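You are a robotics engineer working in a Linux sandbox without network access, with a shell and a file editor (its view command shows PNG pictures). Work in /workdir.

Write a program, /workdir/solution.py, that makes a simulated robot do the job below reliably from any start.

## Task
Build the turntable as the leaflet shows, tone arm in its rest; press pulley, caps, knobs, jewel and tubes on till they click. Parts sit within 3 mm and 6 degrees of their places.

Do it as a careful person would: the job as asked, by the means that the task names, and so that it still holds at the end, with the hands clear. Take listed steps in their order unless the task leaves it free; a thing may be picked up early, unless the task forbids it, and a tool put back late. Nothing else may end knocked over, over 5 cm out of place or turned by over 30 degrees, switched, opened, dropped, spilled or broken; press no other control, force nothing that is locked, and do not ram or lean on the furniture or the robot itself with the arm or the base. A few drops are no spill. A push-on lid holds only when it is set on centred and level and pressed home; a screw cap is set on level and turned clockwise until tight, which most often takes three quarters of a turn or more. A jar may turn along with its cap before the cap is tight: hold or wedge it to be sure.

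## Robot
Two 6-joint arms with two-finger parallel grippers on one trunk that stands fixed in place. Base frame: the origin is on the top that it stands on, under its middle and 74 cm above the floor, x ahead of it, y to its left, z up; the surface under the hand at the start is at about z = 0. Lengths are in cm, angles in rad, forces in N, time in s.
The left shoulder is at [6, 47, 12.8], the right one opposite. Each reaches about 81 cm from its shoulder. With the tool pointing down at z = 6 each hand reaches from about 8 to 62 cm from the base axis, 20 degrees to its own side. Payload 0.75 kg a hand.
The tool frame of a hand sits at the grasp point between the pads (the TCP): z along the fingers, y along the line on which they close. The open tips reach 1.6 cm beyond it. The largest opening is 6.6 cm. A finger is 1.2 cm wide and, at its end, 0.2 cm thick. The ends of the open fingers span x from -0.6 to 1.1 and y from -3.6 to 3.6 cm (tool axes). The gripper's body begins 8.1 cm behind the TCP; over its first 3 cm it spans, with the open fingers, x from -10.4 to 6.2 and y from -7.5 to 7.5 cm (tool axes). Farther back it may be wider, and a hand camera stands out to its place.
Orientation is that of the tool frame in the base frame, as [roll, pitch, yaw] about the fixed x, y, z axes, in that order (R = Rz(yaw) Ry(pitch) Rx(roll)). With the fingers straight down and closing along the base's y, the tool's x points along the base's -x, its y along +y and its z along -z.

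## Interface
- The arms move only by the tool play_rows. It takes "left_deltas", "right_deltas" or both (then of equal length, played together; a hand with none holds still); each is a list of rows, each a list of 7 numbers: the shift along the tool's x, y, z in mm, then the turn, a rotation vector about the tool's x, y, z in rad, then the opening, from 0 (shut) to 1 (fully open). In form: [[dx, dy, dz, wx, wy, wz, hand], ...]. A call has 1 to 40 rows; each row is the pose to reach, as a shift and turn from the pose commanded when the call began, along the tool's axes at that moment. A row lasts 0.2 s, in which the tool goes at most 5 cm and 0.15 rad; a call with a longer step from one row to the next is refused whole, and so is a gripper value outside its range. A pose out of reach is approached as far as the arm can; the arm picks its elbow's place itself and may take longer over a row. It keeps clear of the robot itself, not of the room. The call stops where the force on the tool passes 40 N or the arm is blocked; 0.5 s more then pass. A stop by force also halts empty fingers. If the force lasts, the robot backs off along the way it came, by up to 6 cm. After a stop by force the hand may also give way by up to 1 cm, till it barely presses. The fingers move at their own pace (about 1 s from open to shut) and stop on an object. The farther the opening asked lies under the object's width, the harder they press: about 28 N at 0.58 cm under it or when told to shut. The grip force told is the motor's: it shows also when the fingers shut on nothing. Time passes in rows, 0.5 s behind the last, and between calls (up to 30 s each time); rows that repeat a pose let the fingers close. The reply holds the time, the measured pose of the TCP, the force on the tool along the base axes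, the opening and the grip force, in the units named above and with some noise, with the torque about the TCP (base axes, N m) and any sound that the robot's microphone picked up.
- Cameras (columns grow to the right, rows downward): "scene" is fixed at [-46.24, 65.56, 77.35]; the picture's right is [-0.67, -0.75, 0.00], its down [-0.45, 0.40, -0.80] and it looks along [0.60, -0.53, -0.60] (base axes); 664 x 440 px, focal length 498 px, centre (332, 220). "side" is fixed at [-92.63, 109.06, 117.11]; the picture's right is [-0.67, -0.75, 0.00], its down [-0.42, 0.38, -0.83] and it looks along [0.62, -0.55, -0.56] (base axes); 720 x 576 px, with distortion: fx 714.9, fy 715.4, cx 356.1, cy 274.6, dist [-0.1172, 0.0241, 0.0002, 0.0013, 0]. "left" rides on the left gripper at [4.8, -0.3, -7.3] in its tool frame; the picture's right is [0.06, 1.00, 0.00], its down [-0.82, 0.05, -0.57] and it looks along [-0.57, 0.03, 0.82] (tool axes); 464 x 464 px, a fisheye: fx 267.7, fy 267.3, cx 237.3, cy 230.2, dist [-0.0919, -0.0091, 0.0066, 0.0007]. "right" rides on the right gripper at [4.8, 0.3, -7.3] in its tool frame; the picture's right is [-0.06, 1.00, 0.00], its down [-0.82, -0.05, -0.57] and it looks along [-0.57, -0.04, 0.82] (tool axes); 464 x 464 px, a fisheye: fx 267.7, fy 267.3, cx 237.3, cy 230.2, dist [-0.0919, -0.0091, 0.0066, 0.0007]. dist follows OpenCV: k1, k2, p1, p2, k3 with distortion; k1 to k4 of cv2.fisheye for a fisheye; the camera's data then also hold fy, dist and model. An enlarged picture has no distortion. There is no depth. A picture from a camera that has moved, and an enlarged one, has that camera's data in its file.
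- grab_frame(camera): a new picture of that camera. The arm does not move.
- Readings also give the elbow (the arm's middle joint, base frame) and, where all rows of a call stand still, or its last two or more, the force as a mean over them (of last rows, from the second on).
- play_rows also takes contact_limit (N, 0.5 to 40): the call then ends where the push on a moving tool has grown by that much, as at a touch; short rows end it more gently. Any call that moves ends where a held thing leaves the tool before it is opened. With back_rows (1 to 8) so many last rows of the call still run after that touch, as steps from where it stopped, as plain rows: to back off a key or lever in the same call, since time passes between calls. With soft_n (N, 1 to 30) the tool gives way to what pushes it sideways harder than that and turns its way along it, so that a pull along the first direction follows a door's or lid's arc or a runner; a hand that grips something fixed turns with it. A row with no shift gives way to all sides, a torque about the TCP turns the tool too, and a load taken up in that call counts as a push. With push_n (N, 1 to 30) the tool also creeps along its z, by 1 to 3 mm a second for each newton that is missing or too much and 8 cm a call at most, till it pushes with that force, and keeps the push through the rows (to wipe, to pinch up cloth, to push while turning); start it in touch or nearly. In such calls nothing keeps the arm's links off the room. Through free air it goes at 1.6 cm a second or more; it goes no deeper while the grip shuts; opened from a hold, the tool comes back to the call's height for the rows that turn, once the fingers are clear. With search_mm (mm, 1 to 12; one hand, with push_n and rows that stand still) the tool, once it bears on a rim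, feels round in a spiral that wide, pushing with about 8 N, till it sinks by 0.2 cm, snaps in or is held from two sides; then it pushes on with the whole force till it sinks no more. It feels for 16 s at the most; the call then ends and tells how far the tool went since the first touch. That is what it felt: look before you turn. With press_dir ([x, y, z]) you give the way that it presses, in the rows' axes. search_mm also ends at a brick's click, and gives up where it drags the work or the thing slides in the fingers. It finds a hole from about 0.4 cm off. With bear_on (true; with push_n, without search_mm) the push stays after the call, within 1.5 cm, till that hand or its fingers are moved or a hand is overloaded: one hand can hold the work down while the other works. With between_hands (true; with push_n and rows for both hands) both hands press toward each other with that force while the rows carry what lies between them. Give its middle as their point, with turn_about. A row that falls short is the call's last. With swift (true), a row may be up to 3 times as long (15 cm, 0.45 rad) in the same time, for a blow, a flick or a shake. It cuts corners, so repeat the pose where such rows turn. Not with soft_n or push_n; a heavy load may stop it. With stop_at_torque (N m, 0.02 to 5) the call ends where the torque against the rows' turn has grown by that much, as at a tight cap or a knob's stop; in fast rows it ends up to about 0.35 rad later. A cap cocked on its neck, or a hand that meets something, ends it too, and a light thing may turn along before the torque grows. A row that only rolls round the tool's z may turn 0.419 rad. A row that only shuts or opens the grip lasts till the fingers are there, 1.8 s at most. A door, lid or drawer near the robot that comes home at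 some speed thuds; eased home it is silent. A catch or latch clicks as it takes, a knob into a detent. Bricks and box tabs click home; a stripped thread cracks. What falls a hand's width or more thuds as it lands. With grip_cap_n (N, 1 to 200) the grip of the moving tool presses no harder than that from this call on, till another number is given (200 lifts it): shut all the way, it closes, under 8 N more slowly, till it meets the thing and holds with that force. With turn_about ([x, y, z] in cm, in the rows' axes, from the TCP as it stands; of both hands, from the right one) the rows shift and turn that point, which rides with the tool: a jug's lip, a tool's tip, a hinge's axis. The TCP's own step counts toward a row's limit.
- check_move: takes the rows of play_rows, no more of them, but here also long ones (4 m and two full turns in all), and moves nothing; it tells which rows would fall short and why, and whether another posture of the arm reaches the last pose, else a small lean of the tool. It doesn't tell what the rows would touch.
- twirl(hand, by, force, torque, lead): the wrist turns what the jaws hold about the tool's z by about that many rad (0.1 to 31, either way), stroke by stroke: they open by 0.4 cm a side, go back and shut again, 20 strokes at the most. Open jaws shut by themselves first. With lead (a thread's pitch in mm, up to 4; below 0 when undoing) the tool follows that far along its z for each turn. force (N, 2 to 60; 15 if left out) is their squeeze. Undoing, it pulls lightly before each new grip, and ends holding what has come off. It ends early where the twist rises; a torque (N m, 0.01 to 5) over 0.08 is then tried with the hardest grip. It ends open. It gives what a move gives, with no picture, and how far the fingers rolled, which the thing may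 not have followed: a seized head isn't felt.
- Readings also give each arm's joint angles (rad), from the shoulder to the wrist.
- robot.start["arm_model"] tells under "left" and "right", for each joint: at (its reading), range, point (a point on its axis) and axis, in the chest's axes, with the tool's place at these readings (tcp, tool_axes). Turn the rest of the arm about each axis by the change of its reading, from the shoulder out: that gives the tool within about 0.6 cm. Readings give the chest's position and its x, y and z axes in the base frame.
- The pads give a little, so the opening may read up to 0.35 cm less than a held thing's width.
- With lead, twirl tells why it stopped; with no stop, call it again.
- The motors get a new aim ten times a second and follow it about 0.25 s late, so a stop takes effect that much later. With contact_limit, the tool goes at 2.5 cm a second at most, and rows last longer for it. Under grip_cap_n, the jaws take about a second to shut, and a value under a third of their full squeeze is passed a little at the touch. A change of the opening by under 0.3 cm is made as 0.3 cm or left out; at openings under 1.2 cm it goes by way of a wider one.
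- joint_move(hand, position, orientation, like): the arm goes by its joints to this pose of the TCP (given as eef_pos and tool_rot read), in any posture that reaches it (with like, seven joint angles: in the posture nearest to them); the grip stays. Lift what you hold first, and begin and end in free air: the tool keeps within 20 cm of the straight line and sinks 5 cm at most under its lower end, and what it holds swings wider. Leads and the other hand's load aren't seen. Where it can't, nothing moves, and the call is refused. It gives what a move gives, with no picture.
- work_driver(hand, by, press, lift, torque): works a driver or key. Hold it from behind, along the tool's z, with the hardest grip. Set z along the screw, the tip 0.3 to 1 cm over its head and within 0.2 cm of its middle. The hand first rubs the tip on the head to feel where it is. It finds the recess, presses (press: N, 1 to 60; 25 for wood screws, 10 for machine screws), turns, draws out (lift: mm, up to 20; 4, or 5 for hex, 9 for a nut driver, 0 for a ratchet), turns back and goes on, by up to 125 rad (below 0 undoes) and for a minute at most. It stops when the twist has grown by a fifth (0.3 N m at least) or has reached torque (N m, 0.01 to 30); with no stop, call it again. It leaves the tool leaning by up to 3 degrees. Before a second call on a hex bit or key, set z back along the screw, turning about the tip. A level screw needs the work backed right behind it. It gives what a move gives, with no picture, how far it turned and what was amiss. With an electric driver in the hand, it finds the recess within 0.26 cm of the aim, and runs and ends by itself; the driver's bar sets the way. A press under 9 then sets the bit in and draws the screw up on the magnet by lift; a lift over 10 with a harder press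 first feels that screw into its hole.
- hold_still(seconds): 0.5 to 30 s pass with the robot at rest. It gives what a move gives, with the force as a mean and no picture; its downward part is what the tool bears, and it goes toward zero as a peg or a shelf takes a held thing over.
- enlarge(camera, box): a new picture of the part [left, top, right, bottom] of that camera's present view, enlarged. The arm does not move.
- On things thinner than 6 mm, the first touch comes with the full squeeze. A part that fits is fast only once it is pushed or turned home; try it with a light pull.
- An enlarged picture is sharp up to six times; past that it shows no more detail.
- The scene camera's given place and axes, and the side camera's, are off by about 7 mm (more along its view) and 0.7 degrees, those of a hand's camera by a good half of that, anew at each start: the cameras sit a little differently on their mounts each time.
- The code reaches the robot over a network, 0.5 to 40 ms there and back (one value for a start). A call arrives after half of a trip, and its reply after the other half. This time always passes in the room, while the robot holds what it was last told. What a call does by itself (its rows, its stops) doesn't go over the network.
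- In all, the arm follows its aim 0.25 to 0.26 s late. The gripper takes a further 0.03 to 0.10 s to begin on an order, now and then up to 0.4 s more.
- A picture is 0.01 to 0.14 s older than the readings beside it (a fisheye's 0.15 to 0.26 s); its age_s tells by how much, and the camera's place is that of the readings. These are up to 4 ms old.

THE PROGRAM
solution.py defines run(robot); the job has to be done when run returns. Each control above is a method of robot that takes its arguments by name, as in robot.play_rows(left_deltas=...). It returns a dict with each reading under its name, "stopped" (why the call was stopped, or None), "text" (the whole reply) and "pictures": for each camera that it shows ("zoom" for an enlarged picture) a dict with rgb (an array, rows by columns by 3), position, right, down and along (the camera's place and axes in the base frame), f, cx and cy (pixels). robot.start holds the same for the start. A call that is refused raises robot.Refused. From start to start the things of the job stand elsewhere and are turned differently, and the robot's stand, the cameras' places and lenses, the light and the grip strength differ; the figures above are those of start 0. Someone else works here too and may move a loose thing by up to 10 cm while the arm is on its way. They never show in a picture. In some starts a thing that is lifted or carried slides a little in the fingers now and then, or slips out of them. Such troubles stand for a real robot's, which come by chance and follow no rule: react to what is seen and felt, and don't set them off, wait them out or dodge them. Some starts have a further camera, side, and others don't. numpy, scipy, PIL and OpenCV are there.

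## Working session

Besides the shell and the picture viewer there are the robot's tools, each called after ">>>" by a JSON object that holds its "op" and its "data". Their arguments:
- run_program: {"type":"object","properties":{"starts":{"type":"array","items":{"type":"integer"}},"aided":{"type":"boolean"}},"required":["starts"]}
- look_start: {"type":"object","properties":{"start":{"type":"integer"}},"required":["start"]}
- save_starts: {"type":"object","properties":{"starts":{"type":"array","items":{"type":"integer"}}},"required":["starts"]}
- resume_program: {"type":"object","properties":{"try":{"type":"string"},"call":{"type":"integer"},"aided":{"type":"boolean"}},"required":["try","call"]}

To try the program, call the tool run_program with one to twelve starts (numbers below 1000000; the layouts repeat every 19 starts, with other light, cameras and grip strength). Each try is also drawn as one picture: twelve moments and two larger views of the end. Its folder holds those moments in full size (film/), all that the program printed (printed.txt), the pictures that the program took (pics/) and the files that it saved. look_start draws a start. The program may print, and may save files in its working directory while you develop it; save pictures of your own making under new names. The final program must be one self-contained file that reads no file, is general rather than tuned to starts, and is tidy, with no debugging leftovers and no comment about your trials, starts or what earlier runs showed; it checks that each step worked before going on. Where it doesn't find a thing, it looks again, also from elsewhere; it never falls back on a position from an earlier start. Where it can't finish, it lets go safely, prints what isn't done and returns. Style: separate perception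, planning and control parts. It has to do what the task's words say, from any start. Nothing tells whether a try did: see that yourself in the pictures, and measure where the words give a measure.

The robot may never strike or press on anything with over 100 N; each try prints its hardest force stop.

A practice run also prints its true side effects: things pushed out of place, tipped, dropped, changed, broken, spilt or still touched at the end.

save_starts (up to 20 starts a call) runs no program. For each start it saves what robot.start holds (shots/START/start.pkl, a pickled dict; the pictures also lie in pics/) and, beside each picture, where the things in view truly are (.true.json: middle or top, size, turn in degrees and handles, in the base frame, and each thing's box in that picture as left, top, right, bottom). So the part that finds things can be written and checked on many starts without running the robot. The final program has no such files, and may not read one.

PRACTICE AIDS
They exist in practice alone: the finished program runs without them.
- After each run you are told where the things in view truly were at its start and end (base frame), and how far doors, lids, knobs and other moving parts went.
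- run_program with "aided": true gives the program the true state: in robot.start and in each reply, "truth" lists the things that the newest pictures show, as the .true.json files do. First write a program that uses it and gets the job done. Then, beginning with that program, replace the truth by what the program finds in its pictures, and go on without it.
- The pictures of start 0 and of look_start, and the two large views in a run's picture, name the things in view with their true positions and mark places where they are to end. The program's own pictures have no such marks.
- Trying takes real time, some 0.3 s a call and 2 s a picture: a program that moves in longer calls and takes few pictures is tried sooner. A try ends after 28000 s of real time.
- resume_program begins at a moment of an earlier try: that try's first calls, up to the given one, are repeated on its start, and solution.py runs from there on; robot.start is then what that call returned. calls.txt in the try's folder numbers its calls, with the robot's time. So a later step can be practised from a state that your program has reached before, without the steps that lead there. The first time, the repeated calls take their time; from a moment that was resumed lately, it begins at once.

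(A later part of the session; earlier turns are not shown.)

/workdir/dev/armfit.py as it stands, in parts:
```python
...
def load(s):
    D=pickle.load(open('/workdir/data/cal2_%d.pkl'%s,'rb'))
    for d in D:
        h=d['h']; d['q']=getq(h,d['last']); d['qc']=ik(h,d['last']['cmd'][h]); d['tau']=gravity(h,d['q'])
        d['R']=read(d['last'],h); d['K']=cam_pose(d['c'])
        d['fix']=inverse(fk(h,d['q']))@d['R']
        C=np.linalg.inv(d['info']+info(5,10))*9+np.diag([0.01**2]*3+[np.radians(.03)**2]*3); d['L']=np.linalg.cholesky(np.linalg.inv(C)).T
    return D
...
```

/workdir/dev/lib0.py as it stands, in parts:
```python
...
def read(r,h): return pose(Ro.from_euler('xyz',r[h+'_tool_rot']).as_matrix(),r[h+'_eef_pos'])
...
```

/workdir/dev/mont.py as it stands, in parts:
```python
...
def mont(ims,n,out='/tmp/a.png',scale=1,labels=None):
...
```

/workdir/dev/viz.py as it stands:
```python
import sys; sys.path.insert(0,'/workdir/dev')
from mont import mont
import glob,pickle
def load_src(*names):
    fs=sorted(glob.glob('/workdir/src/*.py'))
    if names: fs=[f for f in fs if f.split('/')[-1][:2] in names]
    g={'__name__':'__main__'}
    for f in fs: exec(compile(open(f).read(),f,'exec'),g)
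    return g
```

>>> {"op": "run_program", "data": {"starts": [0,1,3,7,14,18]}}

```text
start 0: the program ran to its end; ended at 58 s after 52 calls; force stops 0; side effects: none; picture: runs/010_start0/film.png
truly, at the start (base frame, cm): turntable plinth middle [18.4, 12.8, 5.5], turned 90.0 degrees; motor middle [17.5, 34.6, 2.3], turned -9.0 degrees; idler wheel middle [24.7, 34.5, 0.5], turned -135.0 degrees; thrust bearing middle [28.4, 52.9, 0.6], turned -111.0 degrees; drive drum middle [19.4, 49.2, 1.3], turned 63.0 degrees; platter middle [51.3, 42.2, 1.9], turned -96.0 degrees; counterweight middle [36.0, 5.9, 0.7], turned 77.0 degrees; arm rest middle [26.9, -30.4, 2.9], turned -171.0 degrees; arm pillar middle [47.6, -10.2, 2.9], turned 26.0 degrees; capacitor middle [47.5, -2.2, 1.9], turned 170.0 degrees; tone arm middle [46.9, -41.3, 1.6], turned 18.0 degrees; motor pulley middle [22.2, -48.4, 0.7], turned 68.0 degrees; idler cap middle [39.7, -10.5, 0.6], turned -20.0 degrees; spindle cap middle [22.2, -39.1, 0.7], turned 119.0 degrees; lamp jewel middle [26.4, -35.9, 0.7], turned 146.0 degrees; plain knob middle [25.7, -7.3, 0.9], turned -2.0 degrees
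truly, at the end (base frame, cm): turntable plinth middle [18.4, 12.8, 5.5], turned 90.0 degrees; motor middle [17.5, 34.6, 2.3], turned -9.0 degrees; idler wheel middle [24.7, 34.5, 0.5], turned -135.0 degrees; thrust bearing middle [28.4, 52.9, 0.6], turned -111.0 degrees; drive drum middle [19.4, 49.2, 1.3], turned 63.0 degrees; platter middle [51.3, 42.2, 1.9], turned -96.0 degrees; counterweight middle [36.0, 5.9, 0.7], turned 77.0 degrees; arm rest middle [26.9, -30.4, 2.9], turned -171.0 degrees; arm pillar middle [47.6, -10.2, 2.9], turned 26.0 degrees; capacitor middle [47.5, -2.2, 1.9], turned 170.0 degrees; tone arm middle [46.9, -41.3, 1.6], turned 18.0 degrees; motor pulley middle [22.2, -48.4, 0.7], turned 68.0 degrees; idler cap middle [39.7, -10.5, 0.6], turned -20.0 degrees; spindle cap middle [22.2, -39.1, 0.7], turned 119.0 degrees; lamp jewel middle [26.4, -35.9, 0.7], turned 146.0 degrees; plain knob middle [25.7, -7.3, 0.9], turned -2.0 degrees
limit (32, -6, 28) [ -60.   46.   11.  -11.   99. -159.]
limit (32, -6, 28) [ 60.  46.  11.  11.  99. 159.]

start 1: the program ran to its end; ended at 56 s after 52 calls; force stops 0; side effects: none; picture: runs/010_start1/film.png
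truly, at the start (base frame, cm): turntable plinth middle [31.6, -2.3, 5.5], turned -92.0 degrees; motor middle [23.4, 26.9, 2.3], turned -127.0 degrees; idler wheel middle [14.6, 2.2, 0.5], turned 172.0 degrees; thrust bearing middle [16.2, 26.1, 0.6], turned -74.0 degrees; drive drum middle [16.9, 35.8, 1.3], turned 58.0 degrees; platter middle [41.1, 33.9, 1.9], turned -103.0 degrees; counterweight middle [8.5, -15.9, 0.7], turned 97.0 degrees; arm rest middle [55.0, -29.9, 2.9], turned -40.0 degrees; arm pillar middle [35.4, -32.5, 2.9], turned 100.0 degrees; capacitor middle [9.5, -20.4, 1.9], turned 125.0 degrees; tone arm middle [24.4, -40.0, 1.6], turned -171.0 degrees; motor pulley middle [8.4, -34.3, 0.7], turned 110.0 degrees; idler cap middle [34.4, -51.9, 0.6], turned 56.0 degrees; spindle cap middle [60.2, -29.3, 0.7], turned -126.0 degrees; lamp jewel middle [44.7, -24.7, 0.7], turned 111.0 degrees; plain knob middle [41.3, -29.6, 0.9], turned 76.0 degrees
truly, at the end (base frame, cm): turntable plinth middle [31.6, -2.3, 5.5], turned -92.0 degrees; motor middle [23.4, 26.9, 2.3], turned -127.0 degrees; idler wheel middle [14.6, 2.2, 0.5], turned 172.0 degrees; thrust bearing middle [16.2, 26.1, 0.6], turned -74.0 degrees; drive drum middle [16.9, 35.8, 1.3], turned 58.0 degrees; platter middle [41.1, 33.9, 1.9], turned -103.0 degrees; counterweight middle [8.5, -15.9, 0.7], turned 97.0 degrees; arm rest middle [55.0, -29.9, 2.9], turned -40.0 degrees; arm pillar middle [35.4, -32.5, 2.9], turned 100.0 degrees; capacitor middle [9.5, -20.4, 1.9], turned 125.0 degrees; tone arm middle [24.4, -40.0, 1.6], turned -171.0 degrees; motor pulley middle [8.4, -34.3, 0.7], turned 110.0 degrees; idler cap middle [34.4, -51.9, 0.6], turned 56.0 degrees; spindle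 cap middle [60.2, -29.3, 0.7], turned -126.0 degrees; lamp jewel middle [44.7, -24.7, 0.7], turned 111.0 degrees; plain knob middle [41.3, -29.6, 0.9], turned 76.0 degrees
limit (32, -6, 28) [ -60.   46.   11.  -11.   99. -159.]
limit (32, -6, 28) [ 60.  46.  11.  11.  99. 159.]

start 3: the program ran to its end; ended at 58 s after 52 calls; force stops 0; side effects: none; picture: runs/010_start3/film.png
truly, at the start (base frame, cm): turntable plinth middle [30.0, 13.2, 5.5], turned -88.0 degrees; motor middle [13.0, 11.6, 2.3], turned -114.0 degrees; idler wheel middle [8.5, 35.1, 0.5], turned -22.0 degrees; thrust bearing middle [13.9, 69.9, 0.6], turned 71.0 degrees; drive drum middle [10.0, 26.0, 1.3], turned -65.0 degrees; platter middle [32.1, 55.2, 1.9], turned 12.0 degrees; counterweight middle [28.1, -16.4, 0.7], turned -57.0 degrees; arm rest middle [36.4, -10.7, 2.9], turned -108.0 degrees; arm pillar middle [17.4, -35.7, 2.9], turned -147.0 degrees; capacitor middle [43.6, -11.9, 1.9], turned 98.0 degrees; tone arm middle [22.1, -7.5, 1.6], turned -93.0 degrees; motor pulley middle [34.5, -17.0, 0.7], turned 150.0 degrees; idler cap middle [54.2, -16.2, 0.6], turned 130.0 degrees; spindle cap middle [15.7, -27.4, 0.7], turned -48.0 degrees; lamp jewel middle [20.0, -22.0, 0.7], turned 141.0 degrees; plain knob middle [8.4, 4.4, 0.9], turned 167.0 degrees
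truly, at the end (base frame, cm): turntable plinth middle [30.0, 13.2, 5.5], turned -88.0 degrees; motor middle [13.0, 11.6, 2.3], turned -114.0 degrees; idler wheel middle [8.5, 35.1, 0.5], turned -22.0 degrees; thrust bearing middle [13.9, 69.9, 0.6], turned 71.0 degrees; drive drum middle [10.0, 26.0, 1.3], turned -65.0 degrees; platter middle [32.1, 55.2, 1.9], turned 12.0 degrees; counterweight middle [28.1, -16.4, 0.7], turned -57.0 degrees; arm rest middle [36.4, -10.7, 2.9], turned -108.0 degrees; arm pillar middle [17.4, -35.7, 2.9], turned -147.0 degrees; capacitor middle [43.6, -11.9, 1.9], turned 98.0 degrees; tone arm middle [22.1, -7.5, 1.6], turned -93.0 degrees; motor pulley middle [34.5, -17.0, 0.7], turned 150.0 degrees; idler cap middle [54.2, -16.2, 0.6], turned 130.0 degrees; spindle cap middle [15.7, -27.4, 0.7], turned -48.0 degrees; lamp jewel middle [20.0, -22.0, 0.7], turned 141.0 degrees; plain knob middle [8.4, 4.4, 0.9], turned 167.0 degrees
limit (32, -6, 28) [ -60.   46.   11.  -11.   99. -159.]
limit (32, -6, 28) [ 60.  46.  11.  11.  99. 159.]

start 7: the program ran to its end; ended at 58 s after 52 calls; force stops 0; side effects: none; picture: runs/010_start7/film.png
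truly, at the start (base frame, cm): turntable plinth middle [32.0, 8.0, 5.5], turned -90.0 degrees; motor middle [21.1, 49.0, 2.3], turned -122.0 degrees; idler wheel middle [12.6, 26.1, 0.5], turned -95.0 degrees; thrust bearing middle [18.6, 40.3, 0.6], turned 65.0 degrees; drive drum middle [10.9, 18.4, 1.3], turned -74.0 degrees; platter middle [40.6, 44.0, 1.9], turned 41.0 degrees; counterweight middle [12.7, -26.4, 0.7], turned -100.0 degrees; arm rest middle [17.9, -3.0, 2.9], turned -141.0 degrees; arm pillar middle [24.4, -15.4, 2.9], turned -176.0 degrees; capacitor middle [55.7, -27.4, 1.9], turned -103.0 degrees; tone arm middle [45.8, 3.4, 1.6], turned -180.0 degrees; motor pulley middle [9.9, 12.3, 0.7], turned 38.0 degrees; idler cap middle [43.1, -30.7, 0.6], turned -44.0 degrees; spindle cap middle [10.6, -17.9, 0.7], turned -53.0 degrees; lamp jewel middle [15.8, -16.5, 0.7], turned -109.0 degrees; plain knob middle [33.2, -19.3, 0.9], turned 51.0 degrees
truly, at the end (base frame, cm): turntable plinth middle [32.0, 8.0, 5.5], turned -90.0 degrees; motor middle [21.1, 49.0, 2.3], turned -122.0 degrees; idler wheel middle [12.6, 26.1, 0.5], turned -95.0 degrees; thrust bearing middle [18.6, 40.3, 0.6], turned 65.0 degrees; drive drum middle [10.9, 18.4, 1.3], turned -74.0 degrees; platter middle [40.6, 44.0, 1.9], turned 41.0 degrees; counterweight middle [12.7, -26.4, 0.7], turned -100.0 degrees; arm rest middle [17.9, -3.0, 2.9], turned -141.0 degrees; arm pillar middle [24.4, -15.4, 2.9], turned -176.0 degrees; capacitor middle [55.7, -27.4, 1.9], turned -103.0 degrees; tone arm middle [45.8, 3.4, 1.6], turned -180.0 degrees; motor pulley middle [9.9, 12.3, 0.7], turned 38.0 degrees; idler cap middle [43.1, -30.7, 0.6], turned -44.0 degrees; spindle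 cap middle [10.6, -17.9, 0.7], turned -53.0 degrees; lamp jewel middle [15.8, -16.5, 0.7], turned -109.0 degrees; plain knob middle [33.2, -19.3, 0.9], turned 51.0 degrees
limit (32, -6, 28) [ -60.   46.   11.  -11.   99. -159.]
limit (32, -6, 28) [ 60.  46.  11.  11.  99. 159.]

start 14: the program ran to its end; ended at 57 s after 52 calls; force stops 0; side effects: none; picture: runs/010_start14/film.png
truly, at the start (base frame, cm): turntable plinth middle [31.7, -2.1, 5.5], turned -89.0 degrees; motor middle [23.3, 18.4, 2.3], turned -179.0 degrees; idler wheel middle [14.3, 5.5, 0.5], turned -17.0 degrees; thrust bearing middle [32.3, 18.7, 0.6], turned 39.0 degrees; drive drum middle [28.4, 34.8, 1.3], turned -30.0 degrees; platter middle [48.2, 39.0, 1.9], turned 82.0 degrees; counterweight middle [32.5, -23.4, 0.7], turned 154.0 degrees; arm rest middle [43.0, -26.9, 2.9], turned -3.0 degrees; arm pillar middle [47.6, -13.8, 2.9], turned -141.0 degrees; capacitor middle [26.9, -58.2, 1.9], turned -158.0 degrees; tone arm middle [9.9, -17.1, 1.6], turned 143.0 degrees; motor pulley middle [32.3, -29.5, 0.7], turned -8.0 degrees; idler cap middle [34.9, -52.9, 0.6], turned 2.0 degrees; spindle cap middle [42.6, -42.6, 0.7], turned -36.0 degrees; lamp jewel middle [4.7, -28.9, 0.7], turned 126.0 degrees; plain knob middle [30.3, -34.7, 0.9], turned -175.0 degrees
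truly, at the end (base frame, cm): turntable plinth middle [31.7, -2.1, 5.5], turned -89.0 degrees; motor middle [23.3, 18.4, 2.3], turned -179.0 degrees; idler wheel middle [14.3, 5.5, 0.5], turned -17.0 degrees; thrust bearing middle [32.3, 18.7, 0.6], turned 39.0 degrees; drive drum middle [28.4, 34.8, 1.3], turned -30.0 degrees; platter middle [48.2, 39.0, 1.9], turned 82.0 degrees; counterweight middle [32.5, -23.4, 0.7], turned 154.0 degrees; arm rest middle [43.0, -26.9, 2.9], turned -3.0 degrees; arm pillar middle [47.6, -13.8, 2.9], turned -141.0 degrees; capacitor middle [26.9, -58.2, 1.9], turned -158.0 degrees; tone arm middle [9.9, -17.1, 1.6], turned 143.0 degrees; motor pulley middle [32.3, -29.5, 0.7], turned -8.0 degrees; idler cap middle [34.9, -52.9, 0.6], turned 2.0 degrees; spindle cap middle [42.6, -42.6, 0.7], turned -36.0 degrees; lamp jewel middle [4.7, -28.9, 0.7], turned 126.0 degrees; plain knob middle [30.3, -34.7, 0.9], turned -175.0 degrees
limit (32, -6, 28) [ -60.   46.   11.  -11.   99. -159.]
limit (32, -6, 28) [ 60.  46.  11.  11.  99. 159.]

start 18: the program ran to its end; ended at 58 s after 52 calls; force stops 0; side effects: none; picture: runs/010_start18/film.png
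truly, at the start (base frame, cm): turntable plinth middle [32.0, 8.0, 5.5], turned -90.0 degrees; motor middle [23.2, 38.4, 2.3], turned 164.0 degrees; idler wheel middle [24.8, 57.2, 0.5], turned 166.0 degrees; thrust bearing middle [18.5, 44.2, 0.6], turned 64.0 degrees; drive drum middle [15.6, 18.6, 1.3], turned 78.0 degrees; platter middle [44.4, 41.6, 1.9], turned -93.0 degrees; counterweight middle [10.6, -30.6, 0.7], turned -37.0 degrees; arm rest middle [36.0, -12.8, 2.9], turned -5.0 degrees; arm pillar middle [22.2, -12.5, 2.9], turned 78.0 degrees; capacitor middle [16.7, -29.8, 1.9], turned -21.0 degrees; tone arm middle [43.0, -20.9, 1.6], turned -15.0 degrees; motor pulley middle [27.5, -29.2, 0.7], turned 32.0 degrees; idler cap middle [21.5, -23.8, 0.6], turned -120.0 degrees; spindle cap middle [34.0, -38.5, 0.7], turned -175.0 degrees; lamp jewel middle [55.2, -18.6, 0.7], turned 12.0 degrees; plain knob middle [25.7, -38.1, 0.9], turned 53.0 degrees
truly, at the end (base frame, cm): turntable plinth middle [32.0, 8.0, 5.5], turned -90.0 degrees; motor middle [23.2, 38.4, 2.3], turned 164.0 degrees; idler wheel middle [24.8, 57.2, 0.5], turned 166.0 degrees; thrust bearing middle [18.5, 44.2, 0.6], turned 64.0 degrees; drive drum middle [15.6, 18.6, 1.3], turned 78.0 degrees; platter middle [44.4, 41.6, 1.9], turned -93.0 degrees; counterweight middle [10.6, -30.6, 0.7], turned -37.0 degrees; arm rest middle [36.0, -12.8, 2.9], turned -5.0 degrees; arm pillar middle [22.2, -12.5, 2.9], turned 78.0 degrees; capacitor middle [16.7, -29.8, 1.9], turned -21.0 degrees; tone arm middle [43.0, -20.9, 1.6], turned -15.0 degrees; motor pulley middle [27.5, -29.2, 0.7], turned 32.0 degrees; idler cap middle [21.5, -23.8, 0.6], turned -120.0 degrees; spindle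 cap middle [34.0, -38.5, 0.7], turned -175.0 degrees; lamp jewel middle [55.2, -18.6, 0.7], turned 12.0 degrees; plain knob middle [25.7, -38.1, 0.9], turned 53.0 degrees
limit (32, -6, 28) [ -60.   46.   11.  -11.   99. -159.]
limit (32, -6, 28) [ 60.  46.  11.  11.  99. 159.]
```

```bash
cd /workdir && cat > /tmp/f3.py <<'EOF'
exec(open('/workdir/dev/ba.py').read())
V=pickle.load(open('runs/010_start3/log.pkl','rb'))
mont([cv2.imdecode(v['c']['png'],1) for v in V],4,labels=list(range(16)))
EOF
python3 /tmp/f3.py
```

```text
(no output)
```

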